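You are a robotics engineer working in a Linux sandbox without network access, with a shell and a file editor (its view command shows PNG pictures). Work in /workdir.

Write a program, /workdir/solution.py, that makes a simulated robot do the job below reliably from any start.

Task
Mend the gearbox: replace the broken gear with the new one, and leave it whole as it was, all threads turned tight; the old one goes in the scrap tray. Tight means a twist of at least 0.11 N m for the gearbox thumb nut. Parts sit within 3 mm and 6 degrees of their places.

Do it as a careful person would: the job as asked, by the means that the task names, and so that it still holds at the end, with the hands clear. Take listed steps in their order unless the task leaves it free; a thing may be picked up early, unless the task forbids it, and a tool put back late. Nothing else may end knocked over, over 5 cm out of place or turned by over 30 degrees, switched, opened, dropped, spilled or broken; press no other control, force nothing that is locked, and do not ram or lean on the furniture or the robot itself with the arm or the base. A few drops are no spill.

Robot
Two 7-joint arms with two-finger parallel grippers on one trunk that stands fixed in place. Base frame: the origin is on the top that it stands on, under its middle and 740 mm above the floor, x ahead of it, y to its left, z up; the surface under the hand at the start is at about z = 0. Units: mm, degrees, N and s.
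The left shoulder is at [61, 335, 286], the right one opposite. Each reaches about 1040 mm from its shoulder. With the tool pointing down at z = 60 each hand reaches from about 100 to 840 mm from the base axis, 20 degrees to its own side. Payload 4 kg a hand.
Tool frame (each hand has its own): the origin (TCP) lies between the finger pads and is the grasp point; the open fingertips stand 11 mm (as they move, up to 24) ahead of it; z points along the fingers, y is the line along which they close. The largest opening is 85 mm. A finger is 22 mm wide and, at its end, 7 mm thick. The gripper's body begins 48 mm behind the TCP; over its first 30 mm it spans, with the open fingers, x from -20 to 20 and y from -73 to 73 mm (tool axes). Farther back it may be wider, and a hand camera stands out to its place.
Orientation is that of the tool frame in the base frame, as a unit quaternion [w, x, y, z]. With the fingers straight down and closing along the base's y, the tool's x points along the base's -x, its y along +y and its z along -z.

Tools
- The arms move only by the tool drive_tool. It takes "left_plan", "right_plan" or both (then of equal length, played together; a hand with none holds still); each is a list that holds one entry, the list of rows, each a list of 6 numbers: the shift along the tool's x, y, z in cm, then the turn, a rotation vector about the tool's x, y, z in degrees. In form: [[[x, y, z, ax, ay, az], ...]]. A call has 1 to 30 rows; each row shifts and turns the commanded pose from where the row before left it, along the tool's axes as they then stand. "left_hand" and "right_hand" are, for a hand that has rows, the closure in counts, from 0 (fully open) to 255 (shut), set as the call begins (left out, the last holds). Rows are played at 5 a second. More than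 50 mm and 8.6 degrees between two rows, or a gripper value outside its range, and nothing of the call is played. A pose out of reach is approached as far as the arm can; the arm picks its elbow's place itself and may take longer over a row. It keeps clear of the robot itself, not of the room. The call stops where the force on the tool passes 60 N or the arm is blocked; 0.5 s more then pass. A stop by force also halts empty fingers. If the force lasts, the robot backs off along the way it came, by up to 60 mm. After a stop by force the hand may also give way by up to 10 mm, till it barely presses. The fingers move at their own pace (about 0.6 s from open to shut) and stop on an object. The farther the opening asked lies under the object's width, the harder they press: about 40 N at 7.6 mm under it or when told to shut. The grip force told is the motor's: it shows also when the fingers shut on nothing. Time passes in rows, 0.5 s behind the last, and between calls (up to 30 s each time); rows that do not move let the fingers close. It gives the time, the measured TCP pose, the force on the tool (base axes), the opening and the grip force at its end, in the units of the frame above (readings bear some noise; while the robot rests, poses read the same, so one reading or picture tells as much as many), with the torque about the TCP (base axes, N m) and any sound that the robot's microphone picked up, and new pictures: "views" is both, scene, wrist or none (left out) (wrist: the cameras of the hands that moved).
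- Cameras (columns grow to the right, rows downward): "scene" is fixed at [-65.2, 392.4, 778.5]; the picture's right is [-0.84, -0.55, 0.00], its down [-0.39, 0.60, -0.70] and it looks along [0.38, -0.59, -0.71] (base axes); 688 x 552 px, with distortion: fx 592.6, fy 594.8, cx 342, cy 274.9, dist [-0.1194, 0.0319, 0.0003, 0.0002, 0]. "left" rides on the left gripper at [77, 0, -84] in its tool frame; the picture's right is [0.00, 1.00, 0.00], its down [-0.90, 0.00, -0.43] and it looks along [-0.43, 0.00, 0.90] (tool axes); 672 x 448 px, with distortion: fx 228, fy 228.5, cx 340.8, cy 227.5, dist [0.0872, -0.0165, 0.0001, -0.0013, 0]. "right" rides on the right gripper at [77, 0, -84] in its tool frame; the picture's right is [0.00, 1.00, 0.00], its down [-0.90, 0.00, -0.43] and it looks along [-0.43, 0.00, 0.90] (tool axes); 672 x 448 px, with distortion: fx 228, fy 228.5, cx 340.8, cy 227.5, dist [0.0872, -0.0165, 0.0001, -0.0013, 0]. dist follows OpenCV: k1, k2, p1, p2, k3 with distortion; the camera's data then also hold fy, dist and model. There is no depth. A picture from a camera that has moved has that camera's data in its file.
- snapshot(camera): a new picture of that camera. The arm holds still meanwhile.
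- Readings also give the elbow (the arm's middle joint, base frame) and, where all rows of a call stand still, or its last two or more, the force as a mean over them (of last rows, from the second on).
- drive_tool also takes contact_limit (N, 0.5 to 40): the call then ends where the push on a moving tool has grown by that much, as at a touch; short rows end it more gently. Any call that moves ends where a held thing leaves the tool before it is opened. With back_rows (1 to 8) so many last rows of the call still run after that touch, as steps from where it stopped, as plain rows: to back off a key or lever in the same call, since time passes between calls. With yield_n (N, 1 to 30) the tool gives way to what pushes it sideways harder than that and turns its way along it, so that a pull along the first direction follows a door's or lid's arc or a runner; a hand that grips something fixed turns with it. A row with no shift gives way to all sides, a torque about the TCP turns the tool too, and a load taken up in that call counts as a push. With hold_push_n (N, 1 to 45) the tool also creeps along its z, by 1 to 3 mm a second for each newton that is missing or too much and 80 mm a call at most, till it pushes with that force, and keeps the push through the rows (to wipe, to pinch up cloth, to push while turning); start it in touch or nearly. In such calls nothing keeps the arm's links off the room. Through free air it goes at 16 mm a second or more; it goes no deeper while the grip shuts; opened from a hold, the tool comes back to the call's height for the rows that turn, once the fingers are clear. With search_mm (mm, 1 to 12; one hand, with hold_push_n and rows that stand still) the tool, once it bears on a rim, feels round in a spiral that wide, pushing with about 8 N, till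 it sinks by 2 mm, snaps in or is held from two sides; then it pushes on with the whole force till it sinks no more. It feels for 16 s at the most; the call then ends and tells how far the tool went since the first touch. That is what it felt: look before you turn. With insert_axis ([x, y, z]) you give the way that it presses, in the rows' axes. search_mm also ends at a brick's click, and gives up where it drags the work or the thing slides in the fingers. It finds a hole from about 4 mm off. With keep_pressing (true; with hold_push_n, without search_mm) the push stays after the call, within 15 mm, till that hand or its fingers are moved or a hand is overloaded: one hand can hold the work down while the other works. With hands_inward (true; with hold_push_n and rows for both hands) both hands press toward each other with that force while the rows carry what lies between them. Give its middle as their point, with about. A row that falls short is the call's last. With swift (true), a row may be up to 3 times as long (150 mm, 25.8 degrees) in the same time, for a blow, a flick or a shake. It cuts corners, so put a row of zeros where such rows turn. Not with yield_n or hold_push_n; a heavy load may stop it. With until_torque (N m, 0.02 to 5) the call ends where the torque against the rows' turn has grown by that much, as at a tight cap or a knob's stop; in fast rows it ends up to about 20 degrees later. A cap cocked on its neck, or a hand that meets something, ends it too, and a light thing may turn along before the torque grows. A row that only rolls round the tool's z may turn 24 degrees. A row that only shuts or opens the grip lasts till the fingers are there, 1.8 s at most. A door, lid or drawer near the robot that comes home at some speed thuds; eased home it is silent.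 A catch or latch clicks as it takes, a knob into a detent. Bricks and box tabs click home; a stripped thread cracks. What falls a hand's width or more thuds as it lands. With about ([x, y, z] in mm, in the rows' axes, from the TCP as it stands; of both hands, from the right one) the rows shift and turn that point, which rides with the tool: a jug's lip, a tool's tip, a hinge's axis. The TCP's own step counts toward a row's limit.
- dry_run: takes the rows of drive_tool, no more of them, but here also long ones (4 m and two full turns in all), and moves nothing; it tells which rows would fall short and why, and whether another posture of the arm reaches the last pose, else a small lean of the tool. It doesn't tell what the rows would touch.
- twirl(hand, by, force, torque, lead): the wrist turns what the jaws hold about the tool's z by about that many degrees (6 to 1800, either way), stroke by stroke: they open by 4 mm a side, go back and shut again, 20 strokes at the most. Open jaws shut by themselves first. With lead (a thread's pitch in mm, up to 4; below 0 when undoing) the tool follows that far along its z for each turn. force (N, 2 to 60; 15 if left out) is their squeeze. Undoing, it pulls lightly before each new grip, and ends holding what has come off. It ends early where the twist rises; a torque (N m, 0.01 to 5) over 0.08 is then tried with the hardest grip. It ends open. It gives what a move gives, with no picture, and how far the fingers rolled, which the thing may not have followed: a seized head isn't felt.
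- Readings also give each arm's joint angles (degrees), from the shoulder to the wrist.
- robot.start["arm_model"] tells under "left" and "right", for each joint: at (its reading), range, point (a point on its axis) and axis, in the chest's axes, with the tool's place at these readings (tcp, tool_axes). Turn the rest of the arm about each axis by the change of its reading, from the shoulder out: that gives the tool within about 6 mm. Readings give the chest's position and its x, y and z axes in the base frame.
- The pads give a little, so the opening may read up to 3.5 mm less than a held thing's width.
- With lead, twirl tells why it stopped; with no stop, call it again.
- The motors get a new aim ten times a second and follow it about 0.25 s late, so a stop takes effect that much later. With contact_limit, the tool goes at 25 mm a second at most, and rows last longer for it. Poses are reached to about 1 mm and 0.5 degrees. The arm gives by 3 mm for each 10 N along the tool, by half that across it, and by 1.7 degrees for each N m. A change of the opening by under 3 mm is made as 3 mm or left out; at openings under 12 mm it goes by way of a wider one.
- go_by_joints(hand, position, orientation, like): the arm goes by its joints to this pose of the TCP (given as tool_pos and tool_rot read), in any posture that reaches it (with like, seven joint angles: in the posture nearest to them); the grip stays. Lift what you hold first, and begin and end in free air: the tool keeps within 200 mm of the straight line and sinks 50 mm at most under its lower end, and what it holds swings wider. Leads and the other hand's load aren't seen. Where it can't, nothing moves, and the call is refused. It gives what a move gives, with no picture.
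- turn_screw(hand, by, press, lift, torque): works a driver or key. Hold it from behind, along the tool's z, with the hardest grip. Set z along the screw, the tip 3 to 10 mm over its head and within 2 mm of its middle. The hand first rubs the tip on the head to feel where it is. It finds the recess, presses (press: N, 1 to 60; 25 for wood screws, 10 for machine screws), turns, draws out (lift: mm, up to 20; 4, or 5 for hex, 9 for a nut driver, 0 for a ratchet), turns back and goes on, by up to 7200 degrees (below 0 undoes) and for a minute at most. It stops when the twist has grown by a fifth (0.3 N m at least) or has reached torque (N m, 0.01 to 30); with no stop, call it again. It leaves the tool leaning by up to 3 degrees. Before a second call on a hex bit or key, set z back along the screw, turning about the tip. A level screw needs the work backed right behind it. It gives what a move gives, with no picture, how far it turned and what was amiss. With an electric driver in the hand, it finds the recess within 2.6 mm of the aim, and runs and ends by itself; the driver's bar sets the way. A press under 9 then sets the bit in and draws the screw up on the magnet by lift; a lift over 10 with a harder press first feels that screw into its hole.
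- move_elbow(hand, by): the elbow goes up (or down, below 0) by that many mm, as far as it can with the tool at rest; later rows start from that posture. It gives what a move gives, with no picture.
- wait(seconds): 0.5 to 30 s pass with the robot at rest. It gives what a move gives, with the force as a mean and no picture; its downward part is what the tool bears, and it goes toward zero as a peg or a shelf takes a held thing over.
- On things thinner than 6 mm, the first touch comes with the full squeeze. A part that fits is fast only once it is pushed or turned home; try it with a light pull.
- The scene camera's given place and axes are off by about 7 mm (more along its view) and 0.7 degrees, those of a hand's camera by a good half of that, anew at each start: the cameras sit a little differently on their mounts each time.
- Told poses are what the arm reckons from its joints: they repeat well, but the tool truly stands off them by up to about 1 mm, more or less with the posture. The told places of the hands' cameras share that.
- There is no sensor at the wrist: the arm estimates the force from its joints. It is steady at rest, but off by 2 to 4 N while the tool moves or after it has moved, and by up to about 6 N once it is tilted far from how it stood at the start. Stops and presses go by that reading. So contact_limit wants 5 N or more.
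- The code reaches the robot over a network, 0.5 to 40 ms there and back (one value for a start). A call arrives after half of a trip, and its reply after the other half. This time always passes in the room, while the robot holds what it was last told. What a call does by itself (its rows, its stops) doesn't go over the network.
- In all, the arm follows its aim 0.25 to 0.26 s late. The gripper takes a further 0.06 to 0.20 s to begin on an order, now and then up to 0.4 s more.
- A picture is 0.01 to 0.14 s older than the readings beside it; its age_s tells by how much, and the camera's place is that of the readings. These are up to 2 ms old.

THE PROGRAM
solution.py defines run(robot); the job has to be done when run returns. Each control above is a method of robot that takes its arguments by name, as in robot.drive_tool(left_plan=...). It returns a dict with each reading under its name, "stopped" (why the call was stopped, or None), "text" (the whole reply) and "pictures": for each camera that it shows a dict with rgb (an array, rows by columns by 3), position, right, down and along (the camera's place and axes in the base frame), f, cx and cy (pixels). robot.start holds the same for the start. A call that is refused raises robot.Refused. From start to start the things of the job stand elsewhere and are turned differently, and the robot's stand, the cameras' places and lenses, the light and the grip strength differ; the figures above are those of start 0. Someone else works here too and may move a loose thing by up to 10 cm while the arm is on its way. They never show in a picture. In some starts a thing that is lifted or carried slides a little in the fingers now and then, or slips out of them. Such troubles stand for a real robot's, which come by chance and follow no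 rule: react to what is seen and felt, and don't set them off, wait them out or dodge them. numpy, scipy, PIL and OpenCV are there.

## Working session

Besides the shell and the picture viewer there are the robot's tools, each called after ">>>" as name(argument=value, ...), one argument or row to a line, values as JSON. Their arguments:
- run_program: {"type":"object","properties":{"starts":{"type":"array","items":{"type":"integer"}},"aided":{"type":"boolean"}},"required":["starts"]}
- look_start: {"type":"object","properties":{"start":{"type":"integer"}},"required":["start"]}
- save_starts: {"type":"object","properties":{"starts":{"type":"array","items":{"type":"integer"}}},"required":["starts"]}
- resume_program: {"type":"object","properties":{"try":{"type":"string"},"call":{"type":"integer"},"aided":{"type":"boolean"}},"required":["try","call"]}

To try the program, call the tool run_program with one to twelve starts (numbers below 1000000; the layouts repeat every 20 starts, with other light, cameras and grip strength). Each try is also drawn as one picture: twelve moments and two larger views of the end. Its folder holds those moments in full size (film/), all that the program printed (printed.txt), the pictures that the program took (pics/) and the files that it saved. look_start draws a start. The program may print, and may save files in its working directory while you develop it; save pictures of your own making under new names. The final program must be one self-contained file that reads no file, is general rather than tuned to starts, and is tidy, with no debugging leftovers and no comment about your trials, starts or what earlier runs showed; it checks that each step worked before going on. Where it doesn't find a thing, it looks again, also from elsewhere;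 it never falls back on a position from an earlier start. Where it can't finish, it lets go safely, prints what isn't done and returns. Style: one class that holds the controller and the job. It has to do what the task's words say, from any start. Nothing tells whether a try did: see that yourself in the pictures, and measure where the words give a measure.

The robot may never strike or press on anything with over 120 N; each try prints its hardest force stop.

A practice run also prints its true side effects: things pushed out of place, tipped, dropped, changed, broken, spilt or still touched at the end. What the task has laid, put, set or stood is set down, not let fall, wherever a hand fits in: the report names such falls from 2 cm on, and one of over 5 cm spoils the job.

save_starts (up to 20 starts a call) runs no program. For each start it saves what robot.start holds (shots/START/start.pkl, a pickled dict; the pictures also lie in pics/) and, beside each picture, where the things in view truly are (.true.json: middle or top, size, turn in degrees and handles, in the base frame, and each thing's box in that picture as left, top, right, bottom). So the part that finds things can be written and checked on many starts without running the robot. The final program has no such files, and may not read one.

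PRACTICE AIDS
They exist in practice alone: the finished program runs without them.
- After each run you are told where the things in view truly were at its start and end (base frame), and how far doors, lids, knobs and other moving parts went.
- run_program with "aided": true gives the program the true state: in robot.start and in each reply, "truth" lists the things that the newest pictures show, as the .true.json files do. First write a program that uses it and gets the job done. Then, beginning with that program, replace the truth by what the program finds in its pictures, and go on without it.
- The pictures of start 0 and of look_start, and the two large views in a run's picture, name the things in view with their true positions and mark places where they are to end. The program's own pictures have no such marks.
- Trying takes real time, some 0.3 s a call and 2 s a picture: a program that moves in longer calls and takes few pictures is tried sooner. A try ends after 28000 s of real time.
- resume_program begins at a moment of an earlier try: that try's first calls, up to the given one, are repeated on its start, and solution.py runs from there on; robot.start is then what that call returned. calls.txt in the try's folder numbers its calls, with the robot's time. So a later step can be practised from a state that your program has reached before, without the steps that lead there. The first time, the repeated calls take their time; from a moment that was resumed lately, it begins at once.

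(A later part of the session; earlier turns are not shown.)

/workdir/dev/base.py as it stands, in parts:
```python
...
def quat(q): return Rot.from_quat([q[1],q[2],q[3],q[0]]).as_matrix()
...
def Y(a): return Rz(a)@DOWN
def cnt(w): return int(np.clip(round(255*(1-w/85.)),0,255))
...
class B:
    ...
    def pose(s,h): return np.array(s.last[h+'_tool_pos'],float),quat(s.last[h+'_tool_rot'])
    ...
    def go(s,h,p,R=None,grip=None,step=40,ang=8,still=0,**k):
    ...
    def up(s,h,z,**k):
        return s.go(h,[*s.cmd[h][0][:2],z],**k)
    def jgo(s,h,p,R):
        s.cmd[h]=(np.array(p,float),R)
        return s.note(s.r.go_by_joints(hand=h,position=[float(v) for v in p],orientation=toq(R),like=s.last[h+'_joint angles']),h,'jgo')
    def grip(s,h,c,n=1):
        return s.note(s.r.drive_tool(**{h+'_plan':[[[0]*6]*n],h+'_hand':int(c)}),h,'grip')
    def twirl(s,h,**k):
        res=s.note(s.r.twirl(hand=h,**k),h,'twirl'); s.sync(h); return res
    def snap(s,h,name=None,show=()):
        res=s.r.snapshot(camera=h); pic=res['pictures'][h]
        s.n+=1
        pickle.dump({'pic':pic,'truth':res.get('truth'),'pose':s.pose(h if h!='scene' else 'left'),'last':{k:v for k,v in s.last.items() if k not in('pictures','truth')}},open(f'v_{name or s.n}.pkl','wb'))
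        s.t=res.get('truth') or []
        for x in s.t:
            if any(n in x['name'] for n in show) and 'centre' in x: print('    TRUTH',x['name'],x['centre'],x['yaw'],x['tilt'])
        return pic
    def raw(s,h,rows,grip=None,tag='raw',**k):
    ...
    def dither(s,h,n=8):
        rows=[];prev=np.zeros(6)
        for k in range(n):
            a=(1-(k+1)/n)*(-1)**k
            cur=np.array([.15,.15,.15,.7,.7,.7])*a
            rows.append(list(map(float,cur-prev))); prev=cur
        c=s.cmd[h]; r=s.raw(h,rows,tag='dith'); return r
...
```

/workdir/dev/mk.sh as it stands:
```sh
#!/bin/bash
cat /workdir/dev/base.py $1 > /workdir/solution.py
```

>>> resume_program(
  try="007_start0",
  call=213,
  aided=true,
)

```text
start 0: the program ran to its end; ended at 668 s after 64 calls; force stops 0; side effects: gears top is still touched; picture: runs/008_start0/film.png
truly, at the start (base frame, mm): steel pinion middle [338.0, 38.0, 49.0], turned -90.0 degrees; new gear middle [412.0, 187.0, 18.0], turned -40.0 degrees; yellow gear middle [338.0, -38.0, 40.0], turned -90.0 degrees; green top plate middle [338.0, 0.0, 55.0], turned -90.0 degrees; gearbox thumb nut middle [338.0, 89.0, 66.0], turned -90.0 degrees; gearbox thumb nut middle [338.0, -89.0, 66.0], turned -90.0 degrees; red handwheel middle [338.0, 38.0, 74.0], turned -90.0 degrees; broken gear middle [338.0, 0.0, 40.0], turned -90.0 degrees; scrap tray top [233.0, -262.0, 4.0], turned -57.0 degrees; leaflet middle [575.0, -15.0, 133.0], turned -91.0 degrees; brass pole middle [428.0, 299.0, 47.0], turned -90.0 degrees; brass pole middle [428.0, 337.0, 47.0], turned -90.0 degrees; scrap tray middle [233.0, -262.0, 12.0], turned -57.0 degrees; white horse middle [358.0, 344.0, 22.0], turned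 -97.0 degrees; brass pole middle [428.0, 375.0, 47.0], turned -90.0 degrees; white horse middle [303.0, 340.0, 22.0], turned -87.0 degrees
truly, at the end (base frame, mm): steel pinion middle [338.0, 38.0, 49.0], turned -90.0 degrees; new gear middle [338.0, 0.0, 40.0], turned -35.0 degrees; yellow gear middle [338.0, -38.0, 40.0], turned -90.0 degrees; green top plate middle [338.0, 0.0, 55.0], turned -90.0 degrees; gearbox thumb nut middle [241.0, 60.0, 6.0], turned -96.0 degrees; gearbox thumb nut middle [240.0, 11.0, 6.0], turned -90.0 degrees; red handwheel middle [241.0, 130.0, 11.0], turned -90.0 degrees; broken gear middle [301.0, -200.0, 18.0], turned -90.0 degrees; scrap tray top [233.0, -262.0, 4.0], turned -57.0 degrees; leaflet middle [575.0, -15.0, 133.0], turned -91.0 degrees; scrap tray middle [233.0, -262.0, 12.0], turned -57.0 degrees; white horse middle [303.0, 340.0, 22.0], turned -87.0 degrees; brass pole middle [428.0, 299.0, 47.0], turned -90.0 degrees; white horse middle [245.0, 365.0, 22.0], turned -95.0 degrees; white horse middle [298.0, 440.0, 22.0], turned -81.0 degrees; white horse middle [358.0, 344.0, 22.0], turned -97.0 degrees
.0] T [0.01, 0.29, -0.05] w 15.8 39.5 
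    TRUTH yellow gear [251.0, 200.0, 92.0] -90.0 0
go 640.6 r [336.6 -37.9 125.1] yaw -89.8 e [-0.8  0.4  0.1] [0.2 0.  0.2] F [0.8, 2.6, -1.1] T [-0.37, 0.27, -0.04] w 15.8 40.0 
dith 642.7 r [337.  -37.4 125.1] yaw -89.8 e [-0.4  0.9  0.1] [-0.1 -0.1  0.2] F [-0.2, 0.2, -1.6] T [-0.04, 0.02, -0.01] w 15.8 39.8 
go 647.0 r [337.3 -37.5  72.4] yaw -89.8 e [-0.1  0.8  2.4] [-0.1 -0.1  0.2] F [-0.4, 1.0, 5.0] T [-0.33, 0.19, 0.05] w 15.8 40.1 
    TRUTH new gear [338.0, 0.0, 40.0] -35.0 0
    TRUTH yellow gear [338.0, -38.0, 40.0] -90.0 1
grip 648.4 r [337.3 -37.5  72.4] yaw -89.8 e [-0.1  0.8  2.4] [-0.2  0.   0.2] F [0.3, 2.2, 0.3] T [-0.31, 0.16, 0.05] w 26.3 0.1 
go 649.3 r [337.1 -37.8 124.8] yaw -89.8 e [-0.3  0.5 -0.2] [-0.1 -0.1  0.2] F [-1.0, 1.9, -1.2] T [-0.28, -0.1, -0.02] w 26.3 0.0 
    TRUTH new gear [338.0, 0.0, 40.0] -35.0 0
    TRUTH yellow gear [338.0, -38.0, 40.0] -90.0 0
jgo 651.3 r [165.1   0.6  99.9] yaw -89.8 e [-0.2  0.6 -0.1] [-0.1 -0.2  0.2] F [-0.4, 0.3, 0.5] T [0.05, -0.07, -0.02] w 26.3 0.0 
grip 652.4 r [165.2   0.5  99.7] yaw -89.8 e [-0.1  0.5 -0.3] [-0.1 -0.1  0.2] F [-0.5, 0.3, 0.5] T [0.05, -0.09, -0.02] w 56.5 0.1 
    TRUTH green top plate [166.0, 0.0, 5.0] -90.0 0
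go 654.6 r [165.6  -0.2  23.4] yaw -89.8 e [ 0.3 -0.2 -0.6] [-0.2 -0.1  0.2] F [-1.0, 1.8, 0.1] T [-0.24, -0.06, 0.05] w 56.5 0.0 
dith 656.7 r [165.3   0.5  23.9] yaw -90.2 e [ 0.   0.5 -0.1] [ 0.  -0.2 -0.2] F [0.5, 1.9, -1.2] T [-0.22, 0.1, -0.07] w 56.5 0.1 
grip 658.1 r [165.3   0.5  23.9] yaw -90.2 e [ 0.   0.5 -0.1] [ 0.  -0.2 -0.2] F [0.3, 1.6, -1.0] T [0.01, 0.12, 0.0] w 43.9 39.6 
    TRUTH green top plate [166.0, 0.0, 5.0] -90.0 0
go 660.4 r [165.    0.1 110.5] yaw -90.2 e [-0.3  0.1  0.5] [ 0.  -0.2 -0.2] F [-0.3, 2.2, -2.1] T [-0.27, 0.03, -0.12] w 43.9 40.3 
    TRUTH green top plate [165.0, 0.0, 92.0] -90.0 0
go 662.0 r [337.9   0.4 109.5] yaw -90.2 e [ 0.5  0.6 -0.5] [ 0.   0.  -0.2] F [0.2, 0.6, -2.5] T [-0.07, 0.03, 0.0] w 43.9 39.7 
dith 664.1 r [337.5   0.3 110.3] yaw -90.2 e [0.1 0.5 0.3] [-0.1 -0.2 -0.2] F [-0.3, 1.2, -1.5] T [-0.12, -0.1, -0.02] w 43.9 39.9 
    TRUTH green top plate [339.0, 0.0, 91.0] -90.0 0
go 667.6 r [336.6   0.7  74.5] yaw -90.0 e [-0.8  0.9  6.5] [-0.1 -0.2 -0. ] F [-0.9, 1.7, 0.8] T [-0.01, 0.0, 0.07] w 43.9 39.9 stopped in row 14 (right hand): the force on the tool change
    TRUTH steel pinion [338.0, 38.0, 49.0] -90.0 0
    TRUTH green top plate [338.0, 0.0, 55.0] -90.0 0
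```

```bash
cd /workdir; grep -v "^jgo" $(ls -d runs/* | tail -1)/printed.txt | head -52 | cut -c1-220
```

```text
go 560.3 r [338.6   0.3 123.7] yaw -89.8 e [ 1.   0.6 -1.3] [ 0.  -0.2  0.1] F [-0.3, 1.2, -3.2] T [-0.16, 0.1, -0.02] w 14.0 39.8 
OFFSET 1.5 0
dith 563.1 r [338.7  -0.2 121.7] yaw -90.0 e [-0.2  0.2 -0.3] [-0.2  0.  -0. ] F [0.6, 1.4, -2.5] T [-0.21, 0.1, 0.16] w 14.0 39.7 
go 567.2 r [337.6  -0.3  72.3] yaw -90.0 e [-1.3  0.1  2.3] [-0.1  0.1 -0. ] F [-2.8, -1.1, 5.1] T [-0.33, 0.14, -0.05] w 14.0 39.5 
    TRUTH new gear [338.0, 0.0, 40.0] -40.0 1
go 570.0 r [339.1   0.1 124.7] yaw -90.0 e [ 0.2  0.5 -0.3] [ 0.  0. -0.] F [-0.3, 2.0, -1.9] T [-0.27, 0.1, -0.01] w 14.0 39.9 
OFFSET 0 1.5
dith 572.8 r [337.7   1.4 121.8] yaw -89.8 e [ 0.3  0.3 -0.2] [-0.2  0.   0.2] F [-0.5, 2.1, -2.1] T [-0.31, 0.04, -0.01] w 14.0 39.7 
go 576.9 r [337.3  -0.3  72.5] yaw -90.0 e [-0.1 -1.4  2.5] [-0.3  0.  -0. ] F [-1.6, -2.6, 5.0] T [-0.33, 0.15, 0.01] w 14.0 39.9 
    TRUTH new gear [338.0, 0.0, 40.0] -39.0 1
go 579.6 r [337.9   1.6 124.9] yaw -89.9 e [ 0.5  0.5 -0.1] [-0.1 -0.1  0.1] F [0.5, 1.4, -1.3] T [-0.27, 0.1, -0.05] w 14.0 39.7 
OFFSET 2.5 0
dith 582.5 r [339.6  -0.1 121.6] yaw -90.1 e [-0.3  0.3 -0.4] [ 0.1  0.1 -0.1] F [-0.5, 0.8, -2.2] T [-0.09, -0.1, 0.03] w 14.0 40.1 
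go 584.0 r [340.2   0.  117. ] yaw -90.1 e [ 0.3  0.4 47. ] [ 0.   0.2 -0.1] F [-1.1, 0.8, -1.5] T [-0.02, -0.13, 0.02] w 14.0 39.6 stopped in row 5 (right hand): the force on the tool changed
    TRUTH new gear [341.0, 0.0, 84.0] -38.0 4
search 593.7 r [337.2  -0.7  72.3] yaw -90.1 e [ -3.   -0.7 -44.7] [ 1.  -0.3 -0. ] F [0.5, 1.2, -1.5] T [-0.14, 0.12, 0.04] w 13.7 39.0 stopped in row 3 (right hand): it sank and bears again, or i
    TEXT the right tool went since the first touch: [-2.9, -1.1, -44.5]
    TRUTH new gear [338.0, 0.0, 40.0] -36.0 1
go 596.4 r [336.9  -0.8 125.6] yaw -90.2 e [-0.3 -0.1  0.6] [ 0.  -0.2 -0.1] F [-0.1, 0.1, -2.4] T [0.04, 0.02, -0.07] w 13.7 40.0 
OFFSET 0 -2.5
dith 599.3 r [337.2  -2.9 121.5] yaw -90.2 e [-0.2  0.  -0.5] [-0.2  0.  -0.2] F [-1.2, 2.1, -1.2] T [-0.34, -0.27, 0.04] w 13.7 39.9 
go 600.8 r [337.6  -2.2 116.7] yaw -90.2 e [ 0.2  0.7 46.7] [-0.1  0.1 -0.2] F [-0.2, 1.1, -0.7] T [-0.13, 0.05, -0.03] w 13.7 39.3 stopped in row 5 (right hand): the force on the tool changed
    TRUTH new gear [338.0, -2.0, 84.0] -36.0 2
search 606.8 r [337.4  -0.4  71.7] yaw -90.2 e [ -0.2   1.8 -45. ] [ 0.1 -0.2  0. ] F [0.2, 2.1, 1.6] T [-0.33, 0.12, -0.03] w 13.7 39.5 stopped in row 3 (right hand): it sank and bears again, or i
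    TEXT the right tool went since the first touch: [-0.5, 1.6, -44.6]
    TRUTH new gear [338.0, 0.0, 40.0] -35.0 0
go 609.5 r [337.4  -0.5 125.2] yaw -90.2 e [ 0.  -0.1  0.2] [0.1 0.1 0. ] F [0.9, 0.1, -2.4] T [0.02, 0.14, 0.01] w 13.7 40.0 
OFFSET 0 3.5
dith 612.3 r [337.7   3.6 121.6] yaw -89.9 e [ 0.3  0.5 -0.4] [0.  0.2 0.1] F [-0.4, 2.2, -2.1] T [-0.3, -0.03, 0.14] w 13.7 40.0 
go 613.9 r [337.1   3.6 116.6] yaw -89.9 e [-0.3  0.5 46.6] [0.  0.2 0.1] F [0.9, 1.7, -1.8] T [-0.23, 0.21, -0.01] w 13.7 39.7 stopped in row 5 (right hand): the force on the tool changed
    TRUTH new gear [338.0, 4.0, 84.0] -35.0 1
search 621.1 r [337.1  -0.8  71.7] yaw -90.0 e [  0.   -4.4 -44.9] [ 0.1 -0.6 -0.1] F [0.7, 1.0, 1.1] T [-0.23, 0.11, 0.02] w 13.7 40.0 stopped in row 3 (right hand): it sank and bears again, or i
    TEXT the right tool went since the first touch: [-0.4, -4.7, -44.3]
    TRUTH new gear [338.0, 0.0, 40.0] -35.0 1
go 623.8 r [337.1  -0.4 124.8] yaw -90.0 e [ 0.   0.4 -0.2] [0. 0. 0.] F [0.3, 1.7, -1.6] T [-0.29, 0.13, -0.15] w 13.7 39.7 
go 628.7 r [337.5  -0.7  71.6] yaw -90.0 e [ 0.1 -0.3  1.6] [-0.2 -0.  -0. ] F [0.1, 1.2, 3.4] T [-0.34, 0.27, 0.09] w 13.7 39.8 
grip 630.0 r [337.5  -0.7  71.5] yaw -90.0 e [ 0.1 -0.3  1.5] [-0.2 -0.  -0. ] F [0.6, 1.7, -0.2] T [-0.25, 0.04, 0.06] w 26.3 0.0 
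go 630.9 r [337.1  -0.3 125. ] yaw -90.0 e [-0.3  0.1  0. ] [-0.1 -0.1 -0. ] F [-0.6, 1.0, -1.9] T [-0.18, 0.07, -0.09] w 26.3 0.0 
    TRUTH new gear [338.0, 0.0, 40.0] -35.0 0
go 634.5 r [250.2 199.9  51.1] yaw -90.1 e [-0.1 -0.1  0.1] [ 0.1  0.1 -0.1] F [0.4, 2.0, 1.3] T [-0.29, 0.14, 0.04] w 26.3 0.0 
dith 636.6 r [250.1 200.5  50.7] yaw -89.8 e [-0.2  0.5 -0.3] [0.  0.  0.2] F [1.0, 1.1, -0.8] T [-0.18, 0.2, -0.02] w 26.3 0.0 
grip 637.7 r [250.1 200.5  50.7] yaw -89.8 e [-0.2  0.5 -0.3] [0.  0.  0.2] F [1.1, 1.1, -0.6] T [-0.15, 0.24, -0.02] w 15.8 40.3 
go 638.6 r [250.1 199.8 124.7] yaw -89.8 e [-0.2 -0.2 -0.3] [0.  0.  0.2] F [0.9, 0.2, -2.0] T [0.01, 0.29, -0.05] w 15.8 39.5 
    TRUTH yellow gear [251.0, 200.0, 92.0] -90.0 0
go 640.6 r [336.6 -37.9 125.1] yaw -89.8 e [-0.8  0.4  0.1] [0.2 0.  0.2] F [0.8, 2.6, -1.1] T [-0.37, 0.27, -0.04] w 15.8 40.0 
dith 642.7 r [337.  -37.4 125.1] yaw -89.8 e [-0.4  0.9  0.1] [-0.1 -0.1  0.2] F [-0.2, 0.2, -1.6] T [-0.04, 0.02, -0.01] w 15.8 39.8 
go 647.0 r [337.3 -37.5  72.4] yaw -89.8 e [-0.1  0.8  2.4] [-0.1 -0.1  0.2] F [-0.4, 1.0, 5.0] T [-0.33, 0.19, 0.05] w 15.8 40.1 
    TRUTH new gear [338.0, 0.0, 40.0] -35.0 0
    TRUTH yellow gear [338.0, -38.0, 40.0] -90.0 1
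grip 648.4 r [337.3 -37.5  72.4] yaw -89.8 e [-0.1  0.8  2.4] [-0.2  0.   0.2] F [0.3, 2.2, 0.3] T [-0.31, 0.16, 0.05] w 26.3 0.1 
go 649.3 r [337.1 -37.8 124.8] yaw -89.8 e [-0.3  0.5 -0.2] [-0.1 -0.1  0.2] F [-1.0, 1.9, -1.2] T [-0.28, -0.1, -0.02] w 26.3 0.0 
    TRUTH new gear [338.0, 0.0, 40.0] -35.0 0
```

```bash
cd /workdir; tail -1 runs/008_start0/calls.txt; cat > dev/e8.py <<'E'
def run(robot):
    b=B(robot); h='right'
    W=Y(-90)
    b.grip(h,cnt(56)); b.up(h,110); b.snap(h,'plon',['plate'])
    b.jgo(h,[240.3,60,100],W); b.grip(h,cnt(34)); b.up(h,26,step=10); b.dither(h); b.snap(h,'n0'); b.grip(h,255); b.up(h,110); b.snap(h,'n1',['nut'])
    b.go(h,[337.4,88.7,110],Y(60)); b.up(h,102); b.dither(h); b.snap(h,'n2',['nut'])
    r=b.up(h,84,step=2,contact_limit=6); b.snap(h,'n3',['nut'])
    p=b.pose(h)[0]; b.cmd[h]=(b.cmd[h][0],b.cmd[h][1])
    for i in range(14):
        r=b.raw(h,[Z]*3+[[0,0,0.1 if i==0 else 0.06,0,0,0]]+[[0,0,0,0,0,20]]*10,grip=cnt(17),tag='turn',until_torque=0.15)
        if i<3: 
            b.snap(h,f't{i}',['nut'])
            b.raw(h,[[0,0,-.4,0,0,0],Z,Z],tag='pull'); b.raw(h,[[0,0,.4,0,0,0]],tag='unpull')
        if r['stopped']: break
        b.raw(h,[Z]*3+[[0,0,0,0,0,-20]]*10,grip=cnt(32),tag='back')
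    b.snap(h,'n4',['nut'])
    b.grip(h,cnt(34))
    b.jgo(h,[337.4,88.7,86],Y(0))
    b.twirl(h,by=360,force=30,torque=0.2,lead=1); b.snap(h,'n5',['nut'])
E
dev/mk.sh dev/e8.py
```

```text
277 667.6 s snapshot
```

>>> resume_program(
  try="008_start0",
  call=277,
  aided=true,
)

```text
start 0: the program ran to its end; ended at 737 s after 36 calls; force stops 0; side effects: none; picture: runs/009_start0/film.png
truly, at the start (base frame, mm): steel pinion middle [338.0, 38.0, 49.0], turned -90.0 degrees; new gear middle [412.0, 187.0, 18.0], turned -40.0 degrees; yellow gear middle [338.0, -38.0, 40.0], turned -90.0 degrees; green top plate middle [338.0, 0.0, 55.0], turned -90.0 degrees; gearbox thumb nut middle [338.0, 89.0, 66.0], turned -90.0 degrees; gearbox thumb nut middle [338.0, -89.0, 66.0], turned -90.0 degrees; red handwheel middle [338.0, 38.0, 74.0], turned -90.0 degrees; broken gear middle [338.0, 0.0, 40.0], turned -90.0 degrees; scrap tray top [233.0, -262.0, 4.0], turned -57.0 degrees; leaflet middle [575.0, -15.0, 133.0], turned -91.0 degrees; brass pole middle [428.0, 299.0, 47.0], turned -90.0 degrees; brass pole middle [428.0, 337.0, 47.0], turned -90.0 degrees; scrap tray middle [233.0, -262.0, 12.0], turned -57.0 degrees; white horse middle [358.0, 344.0, 22.0], turned -97.0 degrees; brass pole middle [428.0, 375.0, 47.0], turned -90.0 degrees; white horse middle [303.0, 340.0, 22.0], turned -87.0 degrees
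truly, at the end (base frame, mm): steel pinion middle [338.0, 38.0, 49.0], turned -90.0 degrees; new gear middle [338.0, 0.0, 40.0], turned -35.0 degrees; yellow gear middle [338.0, -38.0, 40.0], turned -90.0 degrees; green top plate middle [338.0, 0.0, 55.0], turned -90.0 degrees; gearbox thumb nut middle [338.0, 89.0, 69.0], turned -74.0 degrees; gearbox thumb nut middle [240.0, 11.0, 6.0], turned -90.0 degrees; red handwheel middle [241.0, 130.0, 11.0], turned -90.0 degrees; broken gear middle [301.0, -200.0, 18.0], turned -90.0 degrees; scrap tray top [233.0, -262.0, 4.0], turned -57.0 degrees; brass pole middle [428.0, 299.0, 47.0], turned -90.0 degrees; leaflet middle [575.0, -15.0, 133.0], turned -91.0 degrees; white horse middle [303.0, 340.0, 22.0], turned -87.0 degrees; white horse middle [358.0, 344.0, 22.0], turned -97.0 degrees; brass pole middle [428.0, 337.0, 47.0], turned -90.0 degrees; white horse middle [245.0, 365.0, 22.0], turned -95.0 degrees; brass pole middle [428.0, 375.0, 47.0], turned -90.0 degrees
3 e [1.7 1.9 0.6] [ 0.7 -0.3 -0.2] F [2.6, 1.9, -4.3] T [-0.24, 0.04, -0.07] w 22.3 24.5 
    TRUTH gearbox thumb nut [338.0, 89.0, 70.0] -148.0 0
    TRUTH gearbox thumb nut [240.0, 11.0, 6.0] -90.0 0
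pull 692.4 r [338.4  89.6  90.8] yaw -140.2 e [ 1.7  2.  -3.3] [ 0.4 -0.3 -0.1] F [4.3, 4.2, -11.9] T [-0.24, -0.06, -0.07] w 22.3 24.6 
unpull 693.1 r [338.4  89.5  90.7] yaw -140.1 e [1.7 1.9 0.6] [ 0.4 -0.4 -0. ] F [2.6, 2.5, -3.6] T [-0.26, -0.02, -0.06] w 22.3 24.5 
back 696.8 r [337.9  89.7  90.3] yaw 59.9 e [1.2 2.1 0.2] [ 0.3 -0.3  0. ] F [1.2, 0.8, -1.5] T [-0.12, 0.23, 0.01] w 32.4 0.1 
turn 700.6 r [337.6  88.8  89.4] yaw -140.3 e [ 0.9  1.2 -0.1] [ 0.4  0.  -0.2] F [2.0, -2.9, 0.4] T [0.0, 0.13, -0.06] w 22.3 23.2 
    TRUTH gearbox thumb nut [338.0, 89.0, 70.0] 12.0 0
    TRUTH gearbox thumb nut [240.0, 11.0, 6.0] -90.0 0
pull 701.8 r [337.5  88.9  89.5] yaw -140.3 e [ 0.8  1.3 -4. ] [ 0.  -0.3 -0.2] F [3.4, -0.9, -7.2] T [-0.06, -0.01, -0.08] w 22.3 22.9 
unpull 702.5 r [337.5  88.9  89.5] yaw -140.3 e [ 0.8  1.3 -0. ] [ 0.  -0.3 -0.2] F [1.8, -2.7, 0.5] T [-0.14, 0.0, -0.05] w 22.3 23.0 
back 707.0 r [337.4  89.2  89.5] yaw 60.1 e [ 0.7  1.6 -0. ] [ 0.2 -0.   0.2] F [0.1, 1.4, -1.5] T [-0.17, 0.17, -0.1] w 32.0 0.0 
turn 710.5 r [337.8  88.6  89. ] yaw -25.5 e [1.1 1.  0.1] [  0.2   0.3 114.6] F [-0.2, 0.5, 0.3] T [-0.2, -0.07, -0.03] w 22.3 23.4 stopped in row 9 (right hand): the torque grew by the amount
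    TRUTH gearbox thumb nut [338.0, 89.0, 70.0] -74.0 0
    TRUTH gearbox thumb nut [240.0, 11.0, 6.0] -90.0 0
pull 711.6 r [337.8  88.5  89.1] yaw -25.4 e [-0.  -0.1 -3.9] [0.  0.  0.1] F [1.1, 3.3, -11.1] T [-0.1, -0.09, -0.02] w 22.3 23.5 
unpull 712.3 r [337.8  88.5  89. ] yaw -25.4 e [ 0.  -0.1  0. ] [ 0.1 -0.   0.1] F [-0.6, 0.8, -0.1] T [-0.14, -0.04, -0.01] w 22.3 22.8 
    TRUTH gearbox thumb nut [338.0, 89.0, 70.0] -74.0 0
    TRUTH gearbox thumb nut [240.0, 11.0, 6.0] -90.0 0
grip 713.5 r [337.9  88.6  89.1] yaw -25.4 e [0.1 0.  0.1] [ 0.1 -0.   0.1] F [-0.4, 1.6, -0.5] T [-0.16, -0.02, -0.06] w 34.6 0.1 
jgo 714.9 r [337.8  88.6  85.5] yaw -0.0 e [ 0.4 -0.1 -0.5] [-0.1  0.   0. ] F [-0.2, 1.2, -1.4] T [-0.19, 0.01, 0.02] w 34.6 0.1 
twirl 737.4 r [336.4  88.7  85.5] yaw -179.9 e [-1.   0.  -0.5] [  -0.    -0.5 -179.9] F [-0.1, 0.8, 0.3] T [-0.14, 0.03, 0.01] w 32.8 0.0 
    TEXT fingers rolled: 360.0
    TEXT strokes: 3
    TRUTH gearbox thumb nut [338.0, 89.0, 69.0] -74.0 0
    TRUTH gearbox thumb nut [240.0, 11.0, 6.0] -90.0 0
```

```bash
cd /workdir; grep -v "^jgo\|240.0, 11.0" $(ls -d runs/* | tail -1)/printed.txt | head -42 | cut -c1-220
```

```text
grip 668.6 r [336.9   0.9  74.3] yaw -90.2 e [ 0.   0.  -0.1] [ 0.  -0.  -0.2] F [-0.6, 1.9, -0.3] T [-0.21, -0.08, 0.06] w 56.5 0.0 
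go 669.5 r [337.9   0.4 110.2] yaw -90.2 e [ 1.  -0.5  0.2] [ 0.1  0.1 -0.2] F [0.4, 1.1, 0.3] T [-0.2, 0.13, -0.08] w 56.5 0.0 
    TRUTH green top plate [338.0, 0.0, 55.0] -90.0 0
grip 672.2 r [240.   60.2 100.2] yaw -90.0 e [-0.3  0.2  0.2] [-0.1 -0.2 -0. ] F [0.0, 0.6, 0.2] T [-0.05, 0.04, -0.01] w 33.5 0.1 
go 674.4 r [239.7  59.9  26.3] yaw -90.0 e [-0.6 -0.1  0.3] [-0.2 -0.2 -0. ] F [-0.8, 0.3, -0.6] T [-0.03, 0.04, 0.05] w 33.5 0.0 
dith 676.5 r [240.5  60.6  26.4] yaw -89.9 e [0.2 0.6 0.4] [-0.1 -0.2  0.1] F [0.4, 1.4, -0.1] T [-0.16, 0.09, -0.06] w 33.5 0.1 
grip 677.4 r [240.4  60.5  26.4] yaw -89.9 e [0.1 0.5 0.4] [-0.1 -0.2  0.1] F [0.4, 1.4, -0.1] T [-0.18, 0.09, -0.07] w 22.3 40.0 
go 678.5 r [239.8  59.9 111.1] yaw -89.9 e [-0.5 -0.1  1.1] [-0.2 -0.2  0.1] F [-0.5, 1.8, -0.4] T [-0.16, 0.05, -0.05] w 22.3 39.7 
    TRUTH gearbox thumb nut [241.0, 59.0, 91.0] -96.0 0
go 682.9 r [337.9  89.3 110.4] yaw 59.6 e [0.5 0.6 0.4] [ 0.1  0.2 -0.4] F [-1.1, -0.5, -0.8] T [0.02, -0.05, 0.01] w 22.3 39.9 
go 683.6 r [337.   88.9 102.2] yaw 60.1 e [-0.4  0.2  0.2] [0.1 0.2 0.1] F [-1.0, 0.7, -0.3] T [-0.1, -0.07, -0.02] w 22.3 39.9 
dith 685.7 r [337.   89.2 102. ] yaw 59.7 e [-0.4  0.5  0. ] [-0.1  0.1 -0.3] F [0.1, 1.2, -0.6] T [-0.18, 0.03, -0.05] w 22.3 39.6 
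    TRUTH gearbox thumb nut [338.0, 91.0, 82.0] 53.0 0
go 687.6 r [336.7  87.6  91.1] yaw 59.9 e [-0.7 -1.1  7.1] [-0.2  0.1 -0.1] F [-1.2, -1.3, 1.4] T [-0.1, 0.09, 0.08] w 22.3 39.7 stopped in row 7 (right hand): the force on the tool changed
    TRUTH gearbox thumb nut [338.0, 89.0, 71.0] 53.0 0
turn 691.2 r [338.4  89.5  90.7] yaw -140.3 e [1.7 1.9 0.6] [ 0.7 -0.3 -0.2] F [2.6, 1.9, -4.3] T [-0.24, 0.04, -0.07] w 22.3 24.5 
    TRUTH gearbox thumb nut [338.0, 89.0, 70.0] -148.0 0
pull 692.4 r [338.4  89.6  90.8] yaw -140.2 e [ 1.7  2.  -3.3] [ 0.4 -0.3 -0.1] F [4.3, 4.2, -11.9] T [-0.24, -0.06, -0.07] w 22.3 24.6 
unpull 693.1 r [338.4  89.5  90.7] yaw -140.1 e [1.7 1.9 0.6] [ 0.4 -0.4 -0. ] F [2.6, 2.5, -3.6] T [-0.26, -0.02, -0.06] w 22.3 24.5 
back 696.8 r [337.9  89.7  90.3] yaw 59.9 e [1.2 2.1 0.2] [ 0.3 -0.3  0. ] F [1.2, 0.8, -1.5] T [-0.12, 0.23, 0.01] w 32.4 0.1 
turn 700.6 r [337.6  88.8  89.4] yaw -140.3 e [ 0.9  1.2 -0.1] [ 0.4  0.  -0.2] F [2.0, -2.9, 0.4] T [0.0, 0.13, -0.06] w 22.3 23.2 
    TRUTH gearbox thumb nut [338.0, 89.0, 70.0] 12.0 0
pull 701.8 r [337.5  88.9  89.5] yaw -140.3 e [ 0.8  1.3 -4. ] [ 0.  -0.3 -0.2] F [3.4, -0.9, -7.2] T [-0.06, -0.01, -0.08] w 22.3 22.9 
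unpull 702.5 r [337.5  88.9  89.5] yaw -140.3 e [ 0.8  1.3 -0. ] [ 0.  -0.3 -0.2] F [1.8, -2.7, 0.5] T [-0.14, 0.0, -0.05] w 22.3 23.0 
back 707.0 r [337.4  89.2  89.5] yaw 60.1 e [ 0.7  1.6 -0. ] [ 0.2 -0.   0.2] F [0.1, 1.4, -1.5] T [-0.17, 0.17, -0.1] w 32.0 0.0 
turn 710.5 r [337.8  88.6  89. ] yaw -25.5 e [1.1 1.  0.1] [  0.2   0.3 114.6] F [-0.2, 0.5, 0.3] T [-0.2, -0.07, -0.03] w 22.3 23.4 stopped in row 9 (right hand): the torque grew by the amount
    TRUTH gearbox thumb nut [338.0, 89.0, 70.0] -74.0 0
pull 711.6 r [337.8  88.5  89.1] yaw -25.4 e [-0.  -0.1 -3.9] [0.  0.  0.1] F [1.1, 3.3, -11.1] T [-0.1, -0.09, -0.02] w 22.3 23.5 
unpull 712.3 r [337.8  88.5  89. ] yaw -25.4 e [ 0.  -0.1  0. ] [ 0.1 -0.   0.1] F [-0.6, 0.8, -0.1] T [-0.14, -0.04, -0.01] w 22.3 22.8 
    TRUTH gearbox thumb nut [338.0, 89.0, 70.0] -74.0 0
grip 713.5 r [337.9  88.6  89.1] yaw -25.4 e [0.1 0.  0.1] [ 0.1 -0.   0.1] F [-0.4, 1.6, -0.5] T [-0.16, -0.02, -0.06] w 34.6 0.1 
twirl 737.4 r [336.4  88.7  85.5] yaw -179.9 e [-1.   0.  -0.5] [  -0.    -0.5 -179.9] F [-0.1, 0.8, 0.3] T [-0.14, 0.03, 0.01] w 32.8 0.0 
    TEXT fingers rolled: 360.0
    TEXT strokes: 3
    TRUTH gearbox thumb nut [338.0, 89.0, 69.0] -74.0 0
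```

```bash
cd /workdir; tail -1 runs/009_start0/calls.txt; cat > dev/e9.py <<'E'
def run(robot):
    b=B(robot); h='right'
    b.raw(h,[[0,0,0,0,0,-20]]*9)
    b.jgo(h,[337.6,88.7,85.5],Y(0))
    for i in range(3):
        r=b.twirl(h,by=1080,force=15,torque=0.2,lead=1); b.snap(h,'n5',['nut'])
        if r['stopped']: break
    b.grip(h,cnt(34))
    b.jgo(h,[337.6,88.7,85.5],Y(0))
    b.raw(h,[Z]*4,grip=255)
    for i in range(22):
        b.raw(h,[[0,0,0,0,0,1.5 if i<12 else 5],Z,Z],tag='twist')
        if i%3==0: b.snap(h,'n6',['nut'])
E
sed -i "s/if any(n in x\['name'\] for n in show) and 'centre' in x:/if any(n in x['name'] for n in show) and 'centre' in x and (len(show)>1 or np.hypot(*(x['centre'][:2]-s.pose(h)[0][:2]))<40):/" dev/base.py
dev/mk.sh dev/e9.py
```

```text
313 737.4 s snapshot
```

>>> resume_program(
  try="009_start0",
  call=313,
  aided=true,
)

```text
start 0: the program ran to its end; ended at 904 s after 39 calls; force stops 0; side effects: gears nut0 is still touched; picture: runs/010_start0/film.png
truly, at the start (base frame, mm): steel pinion middle [338.0, 38.0, 49.0], turned -90.0 degrees; new gear middle [412.0, 187.0, 18.0], turned -40.0 degrees; yellow gear middle [338.0, -38.0, 40.0], turned -90.0 degrees; green top plate middle [338.0, 0.0, 55.0], turned -90.0 degrees; gearbox thumb nut middle [338.0, 89.0, 66.0], turned -90.0 degrees; gearbox thumb nut middle [338.0, -89.0, 66.0], turned -90.0 degrees; red handwheel middle [338.0, 38.0, 74.0], turned -90.0 degrees; broken gear middle [338.0, 0.0, 40.0], turned -90.0 degrees; scrap tray top [233.0, -262.0, 4.0], turned -57.0 degrees; leaflet middle [575.0, -15.0, 133.0], turned -91.0 degrees; brass pole middle [428.0, 299.0, 47.0], turned -90.0 degrees; brass pole middle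 [428.0, 337.0, 47.0], turned -90.0 degrees; scrap tray middle [233.0, -262.0, 12.0], turned -57.0 degrees; white horse middle [358.0, 344.0, 22.0], turned -97.0 degrees; brass pole middle [428.0, 375.0, 47.0], turned -90.0 degrees; white horse middle [303.0, 340.0, 22.0], turned -87.0 degrees
truly, at the end (base frame, mm): steel pinion middle [338.0, 38.0, 49.0], turned -90.0 degrees; new gear middle [338.0, 0.0, 40.0], turned -35.0 degrees; yellow gear middle [338.0, -38.0, 40.0], turned -90.0 degrees; green top plate middle [338.0, 0.0, 55.0], turned -90.0 degrees; gearbox thumb nut middle [338.0, 89.0, 66.0], turned 42.0 degrees; gearbox thumb nut middle [240.0, 11.0, 6.0], turned -90.0 degrees; red handwheel middle [241.0, 130.0, 11.0], turned -90.0 degrees; broken gear middle [301.0, -200.0, 18.0], turned -90.0 degrees; scrap tray top [233.0, -262.0, 4.0], turned -57.0 degrees; brass pole middle [428.0, 299.0, 47.0], turned -90.0 degrees; leaflet middle [575.0, -15.0, 133.0], turned -91.0 degrees; white horse middle [303.0, 340.0, 22.0], turned -87.0 degrees; white horse middle [358.0, 344.0, 22.0], turned -97.0 degrees; brass pole middle [428.0, 337.0, 47.0], turned -90.0 degrees; white horse middle [245.0, 365.0, 22.0], turned -95.0 degrees; brass pole middle [428.0, 375.0, 47.0], turned -90.0 degrees
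.01] w 22.0 39.6 
twist 886.2 r [337.5  88.7  85.1] yaw -10.1 e [-0.1  0.  -0.4] [-0.3  0.   0.4] F [1.7, 2.4, -0.3] T [-0.47, 0.48, -0.01] w 22.0 39.6 
    TRUTH gearbox thumb nut [338.0, 89.0, 66.0] 47.0 0
twist 887.3 r [337.3  88.7  85.1] yaw -11.8 e [-0.3  0.  -0.4] [-0.3  0.1  0.2] F [1.7, -0.1, 0.3] T [0.02, 0.37, 0.12] w 22.3 40.5 
twist 888.4 r [337.4  88.7  85.1] yaw -13.1 e [-0.2  0.  -0.4] [-0.3 -0.2  0.4] F [0.0, -1.4, 0.2] T [-0.1, 0.33, 0.12] w 22.3 39.6 
twist 889.5 r [337.6  88.5  85.1] yaw -14.6 e [ 0.  -0.2 -0.4] [-0.1  0.   0.4] F [2.1, 1.1, -0.7] T [-0.08, 0.31, 0.18] w 22.3 39.7 
    TRUTH gearbox thumb nut [338.0, 89.0, 66.0] 46.0 0
twist 890.7 r [337.7  88.5  85.1] yaw -16.2 e [ 0.1 -0.2 -0.4] [-0.1  0.   0.3] F [2.0, 2.5, -1.0] T [-0.26, 0.32, 0.13] w 22.3 40.3 
twist 891.8 r [337.6  88.5  85.1] yaw -17.5 e [ 0.  -0.2 -0.4] [-0.2  0.   0.5] F [0.9, 2.7, -1.1] T [-0.2, 0.04, 0.03] w 22.3 40.1 
twist 892.9 r [337.4  88.6  85. ] yaw -22.8 e [-0.2 -0.1 -0.5] [-0.2  0.2  0.2] F [0.2, 1.1, -1.4] T [-0.03, 0.04, 0.08] w 22.3 40.0 
    TRUTH gearbox thumb nut [338.0, 89.0, 66.0] 45.0 0
twist 894.0 r [337.7  88.4  85. ] yaw -27.8 e [ 0.1 -0.3 -0.5] [-0.  -0.1  0.2] F [-0.4, 1.2, -0.3] T [0.0, -0.01, 0.17] w 22.3 39.9 
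twist 895.1 r [337.3  88.6  85. ] yaw -32.5 e [-0.3 -0.1 -0.5] [-0.1 -0.1  0.5] F [-1.5, 1.0, 0.6] T [-0.25, 0.06, 0.13] w 22.0 39.5 
twist 896.3 r [337.9  88.2  85. ] yaw -37.7 e [ 0.3 -0.5 -0.5] [-0.2  0.1  0.3] F [0.2, -0.2, -0.5] T [-0.29, 0.13, 0.11] w 22.3 40.1 
    TRUTH gearbox thumb nut [338.0, 89.0, 66.0] 44.0 0
twist 897.8 r [337.3  88.6  84.9] yaw -42.8 e [-0.3 -0.1 -0.6] [-0.1  0.   0.2] F [-1.6, -0.7, -1.9] T [-0.03, -0.12, 0.2] w 22.3 40.2 
twist 898.9 r [337.5  88.5  84.9] yaw -47.6 e [-0.1 -0.2 -0.6] [-0.2  0.2  0.4] F [-1.7, -1.3, -1.4] T [-0.32, 0.07, 0.21] w 22.3 39.7 
twist 900.0 r [337.5  88.4  85. ] yaw -52.8 e [-0.1 -0.3 -0.5] [-0.1  0.1  0.2] F [-2.5, 0.7, -1.0] T [-0.44, 0.13, 0.07] w 22.3 39.3 
    TRUTH gearbox thumb nut [338.0, 89.0, 66.0] 43.0 0
twist 901.2 r [337.3  88.7  85. ] yaw -58.0 e [-0.3  0.  -0.5] [-0.3  0.2  0. ] F [-3.0, -1.5, -0.2] T [-0.03, -0.17, 0.2] w 22.0 40.4 
twist 902.4 r [337.1  89.   85. ] yaw -62.5 e [-0.5  0.3 -0.5] [-0.1 -0.1  0.5] F [-0.3, 1.4, -0.2] T [-0.05, -0.04, 0.31] w 22.3 39.8 
twist 903.5 r [337.3  88.7  85. ] yaw -67.7 e [-0.3  0.  -0.5] [-0.2 -0.   0.3] F [0.2, 0.8, -0.3] T [-0.2, 0.18, -0.04] w 22.3 39.7 
    TRUTH gearbox thumb nut [338.0, 89.0, 66.0] 42.0 0
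```

```bash
cd /workdir; grep -v "^jgo" $(ls -d runs/* | tail -1)/printed.txt | head -24 | cut -c1-220
```

```text
raw 740.6 r [337.   88.5  85.6] yaw 0.2 e [ 0.4 -0.3  0.1] [0.3 0.3 0.1] F [0.7, 0.4, -1.8] T [-0.07, 0.14, -0.04] w 32.8 0.1 
twirl 810.1 r [337.4  88.5  84. ] yaw 140.8 e [-0.2 -0.2 -1.5] [  0.1   0.1 140.8] F [0.3, 1.2, -1.2] T [-0.21, 0.1, 0.02] w 32.8 0.1 
    TEXT fingers rolled: 759.0
    TEXT strokes: 8
    TRUTH gearbox thumb nut [338.0, 89.0, 67.0] 167.0 0
twirl 873.2 r [337.2  88.5  84.2] yaw -59.3 e [-0.2  0.   0.2] [  0.3   0.2 159.8] F [0.1, 2.8, 0.7] T [-0.4, 0.08, -0.03] w 32.8 0.1 the twist at the wrist rose to the torque asked for
    TEXT fingers rolled: 415.0
    TEXT strokes: 8
    TRUTH gearbox thumb nut [338.0, 89.0, 66.0] 47.0 0
grip 873.9 r [337.2  88.5  84.3] yaw -59.3 e [0.  0.  0.1] [ 0.1 -0.1  0. ] F [0.0, 2.6, 0.9] T [-0.37, 0.08, -0.03] w 32.8 0.0 
raw 878.3 r [337.4  88.7  85.2] yaw -0.0 e [-0.2  0.  -0.3] [-0.2 -0.1  0. ] F [1.5, -1.5, 0.4] T [-0.33, 0.36, -0.04] w 22.3 40.1 
twist 879.4 r [337.5  88.7  85.2] yaw -1.4 e [-0.1  0.  -0.3] [-0.2 -0.1  0.1] F [2.2, 1.3, -1.3] T [-0.05, 0.31, 0.05] w 22.3 39.6 
    TRUTH gearbox thumb nut [338.0, 89.0, 66.0] 47.0 0
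twist 880.6 r [337.4  88.7  85.2] yaw -2.7 e [-0.2  0.  -0.3] [-0.2  0.   0.3] F [0.7, 1.2, -0.3] T [-0.29, 0.3, 0.08] w 22.3 39.7 
twist 881.7 r [337.5  88.7  85.2] yaw -4.2 e [-0.1  0.  -0.3] [-0.2 -0.1  0.3] F [1.0, 2.9, -1.2] T [-0.4, 0.25, 0.04] w 22.3 39.6 
twist 882.8 r [337.6  88.7  85.2] yaw -5.8 e [ 0.   0.  -0.3] [-0.2 -0.1  0.2] F [0.9, 2.6, -1.3] T [-0.32, 0.11, 0.02] w 22.3 39.4 
    TRUTH gearbox thumb nut [338.0, 89.0, 66.0] 47.0 0
twist 883.9 r [337.6  88.7  85.1] yaw -7.3 e [ 0.   0.  -0.4] [-0.2  0.   0.2] F [1.3, 1.9, -1.3] T [-0.01, 0.25, 0.18] w 22.3 39.5 
twist 885.1 r [337.6  88.7  85.1] yaw -8.7 e [ 0.   0.  -0.4] [-0.2  0.   0.3] F [2.0, 2.2, -1.0] T [-0.46, 0.31, 0.01] w 22.0 39.6 
twist 886.2 r [337.5  88.7  85.1] yaw -10.1 e [-0.1  0.  -0.4] [-0.3  0.   0.4] F [1.7, 2.4, -0.3] T [-0.47, 0.48, -0.01] w 22.0 39.6 
    TRUTH gearbox thumb nut [338.0, 89.0, 66.0] 47.0 0
twist 887.3 r [337.3  88.7  85.1] yaw -11.8 e [-0.3  0.  -0.4] [-0.3  0.1  0.2] F [1.7, -0.1, 0.3] T [0.02, 0.37, 0.12] w 22.3 40.5 
twist 888.4 r [337.4  88.7  85.1] yaw -13.1 e [-0.2  0.  -0.4] [-0.3 -0.2  0.4] F [0.0, -1.4, 0.2] T [-0.1, 0.33, 0.12] w 22.3 39.6 
twist 889.5 r [337.6  88.5  85.1] yaw -14.6 e [ 0.  -0.2 -0.4] [-0.1  0.   0.4] F [2.1, 1.1, -0.7] T [-0.08, 0.31, 0.18] w 22.3 39.7 
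```

```bash
cd /workdir; tail -1 runs/010_start0/calls.txt; cat > dev/e10.py <<'E'
def run(robot):
    b=B(robot); h='right'
    log={}
    def nut(r):
        return [t['yaw'] for t in r['truth'] if 'nut' in t['name'] and t['centre'][1]>70 and t['centre'][2]>50][0]
    def sweep(name,step,n,grip):
        robot.drive_tool(right_plan=[[Z]*3],right_hand=grip); L=[]
        for i in range(n):
            r=robot.drive_tool(right_plan=[[[0,0,0,0,0,step]]])
            R=quat(r['right_tool_rot'])
            L.append((np.degrees(np.arctan2(-R[0,1],R[1,1])),nut(r),r['right_wrist_torque'][2],r['right_gripper_force']))
        L=np.array(L); log[name]=L
        print(name); print(np.round(L.reshape(-1,8,4).mean(1),3)); pickle.dump(log,open('log.pkl','wb'))
    b.grip(h,cnt(32)); b.jgo(h,[337.5,88.6,85],Y(0))
    sweep('cw grip',3,32,255)
    sweep('ccw free',-3,32,cnt(32))
    sweep('cw free',3,32,cnt(32))
    sweep('ccw grip',-4,40,255)
    sweep('cw grip2',4,56,255)
E
dev/mk.sh dev/e10.py
```

```text
352 903.5 s snapshot
```

>>> resume_program(
  try="010_start0",
  call=352,
  aided=true,
)

```text
start 0: the program ran to its end; ended at 1055 s after 199 calls; force stops 0; side effects: gears nut0 is still touched; picture: runs/011_start0/film.png
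truly, at the start (base frame, mm): steel pinion middle [338.0, 38.0, 49.0], turned -90.0 degrees; new gear middle [412.0, 187.0, 18.0], turned -40.0 degrees; yellow gear middle [338.0, -38.0, 40.0], turned -90.0 degrees; green top plate middle [338.0, 0.0, 55.0], turned -90.0 degrees; gearbox thumb nut middle [338.0, 89.0, 66.0], turned -90.0 degrees; gearbox thumb nut middle [338.0, -89.0, 66.0], turned -90.0 degrees; red handwheel middle [338.0, 38.0, 74.0], turned -90.0 degrees; broken gear middle [338.0, 0.0, 40.0], turned -90.0 degrees; scrap tray top [233.0, -262.0, 4.0], turned -57.0 degrees; leaflet middle [575.0, -15.0, 133.0], turned -91.0 degrees; brass pole middle [428.0, 299.0, 47.0], turned -90.0 degrees; brass pole middle [428.0, 337.0, 47.0], turned -90.0 degrees; scrap tray middle [233.0, -262.0, 12.0], turned -57.0 degrees; white horse middle [358.0, 344.0, 22.0], turned -97.0 degrees; brass pole middle [428.0, 375.0, 47.0], turned -90.0 degrees; white horse middle [303.0, 340.0, 22.0], turned -87.0 degrees
truly, at the end (base frame, mm): steel pinion middle [338.0, 38.0, 49.0], turned -90.0 degrees; new gear middle [338.0, 0.0, 40.0], turned -35.0 degrees; yellow gear middle [338.0, -38.0, 40.0], turned -90.0 degrees; green top plate middle [338.0, 0.0, 55.0], turned -90.0 degrees; gearbox thumb nut middle [338.0, 89.0, 66.0], turned 14.0 degrees; gearbox thumb nut middle [240.0, 11.0, 6.0], turned -90.0 degrees; red handwheel middle [241.0, 130.0, 11.0], turned -90.0 degrees; broken gear middle [301.0, -200.0, 18.0], turned -90.0 degrees; scrap tray top [233.0, -262.0, 4.0], turned -57.0 degrees; brass pole middle [428.0, 299.0, 47.0], turned -90.0 degrees; leaflet middle [575.0, -15.0, 133.0], turned -91.0 degrees; white horse middle [303.0, 340.0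, 22.0], turned -87.0 degrees; white horse middle [358.0, 344.0, 22.0], turned -97.0 degrees; brass pole middle [428.0, 337.0, 47.0], turned -90.0 degrees; white horse middle [245.0, 365.0, 22.0], turned -95.0 degrees; brass pole middle [428.0, 375.0, 47.0], turned -90.0 degrees
grip 904.4 r [337.3  88.9  84.9] yaw -68.2 e [ 0.   0.  -0.1] [ 0.  -0.  -0.5] F [-0.3, 0.8, -0.2] T [-0.13, 0.01, -0.05] w 32.0 0.1 
jgo 908.1 r [337.5  89.3  84.8] yaw 0.1 e [ 0.   0.7 -0.2] [-0.1  0.   0.1] F [1.0, 1.4, 0.9] T [-0.17, 0.2, -0.02] w 32.0 0.1 
cw grip
[[-13.06  39.38   0.28  39.85]
 [-36.68  25.75   0.38  39.74]
 [-60.69  20.38   0.33  39.81]
 [-84.89  17.75   0.25  39.8 ]]
ccw free
[[-82.61  17.    -0.04   0.05]
 [-58.54  17.    -0.03   0.03]
 [-34.59  17.    -0.07   0.14]
 [-10.61  17.    -0.02   0.06]]
cw free
[[-13.41  17.     0.03   0.04]
 [-37.52  17.     0.     0.05]
 [-61.49  17.    -0.02   0.05]
 [-85.4   17.    -0.01   0.09]]
ccw grip
[[-78.49  17.88  -0.26  39.89]
 [-46.48  19.62  -0.25  39.74]
 [-14.34  21.5   -0.24  39.83]
 [ 17.51  23.38  -0.26  39.88]
 [ 49.55  25.25  -0.23  39.7 ]]
cw grip2
[[  46.39   25.75    0.18   39.81]
 [  14.53   24.12    0.26   39.74]
 [ -17.36   22.12    0.31   39.77]
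 [ -49.38   19.38    0.33   39.96]
 [ -81.45   17.      0.27   39.88]
 [-113.44   15.62    0.27   39.7 ]
 [-145.43   14.38    0.29   39.96]]
```

```bash
cd /workdir; tail -1 runs/011_start0/calls.txt; cat > dev/e11.py <<'E'
def run(robot):
    b=B(robot); h='right'
    W=Y(-90)
    def nut(r):
        return [(t['yaw'],t['centre'][2]) for t in r['truth'] if 'nut' in t['name'] and t['centre'][1]<-70 and t['centre'][2]>50]
    b.grip(h,cnt(34)); b.up(h,110); b.go(h,[240,11,110],W)
    b.jgo(h,[239.5,11,100],W); b.up(h,25.5,step=10); b.dither(h); b.grip(h,255); b.up(h,110); b.snap(h,'n1',['nut'])
    b.go(h,[337.4,-89,110],Y(45)); b.up(h,102); b.dither(h); b.snap(h,'n2',['nut'])
    r=b.up(h,84,step=2,contact_limit=5); b.snap(h,'n3',['nut'])
    b.cmd[h]=(b.cmd[h][0],b.cmd[h][1])
    for i in range(12):
        r=b.raw(h,[Z]*3+[[0,0,0.1 if i==0 else 0.06,0,0,0]]+[[0,0,0,0,0,20]]*10,grip=cnt(17),tag='turn'); print(nut(r))
        if r['right_wrist_torque'][2]>0.13 and i>5: break
        b.raw(h,[Z]*3+[[0,0,0,0,0,-20]]*10,grip=cnt(32),tag='back')
    b.raw(h,[Z]*3+[[0,0,0,0,0,-20]]*6,grip=cnt(32),tag='back')
    b.raw(h,[Z]*3,grip=255)
    for i in range(8): r=b.raw(h,[[0,0,0,0,0,4]]); print(nut(r))
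    b.grip(h,cnt(34)); b.up(h,120); b.go(h,[240,130,120],Y(-60),grip=cnt(60))
    b.jgo(h,[240,130,100],Y(-60)); b.snap(h,'w0',['wheel']); b.up(h,30,step=10); b.dither(h); b.grip(h,255); b.up(h,120); b.snap(h,'w1',['wheel'])
    b.go(h,[337.4,38,120],W); b.dither(h); b.snap(h,'w2',['wheel'])
    r=b.up(h,88,step=2,contact_limit=6); b.snap(h,'w3',['wheel'])
    for i in range(8):
        r=b.raw(h,[[0,0,.1,0,0,0],Z,Z],tag='push'); print([(t['centre'],t['yaw'],t['tilt']) for t in r['truth'] if 'wheel' in t['name']])
    b.raw(h,[[0,0,-.1,0,0,0]]*6); b.grip(h,cnt(60)); b.up(h,130); b.snap(h,'w4',['wheel'])
E
dev/mk.sh dev/e11.py
```

```text
551 1055.0 s drive_tool
```

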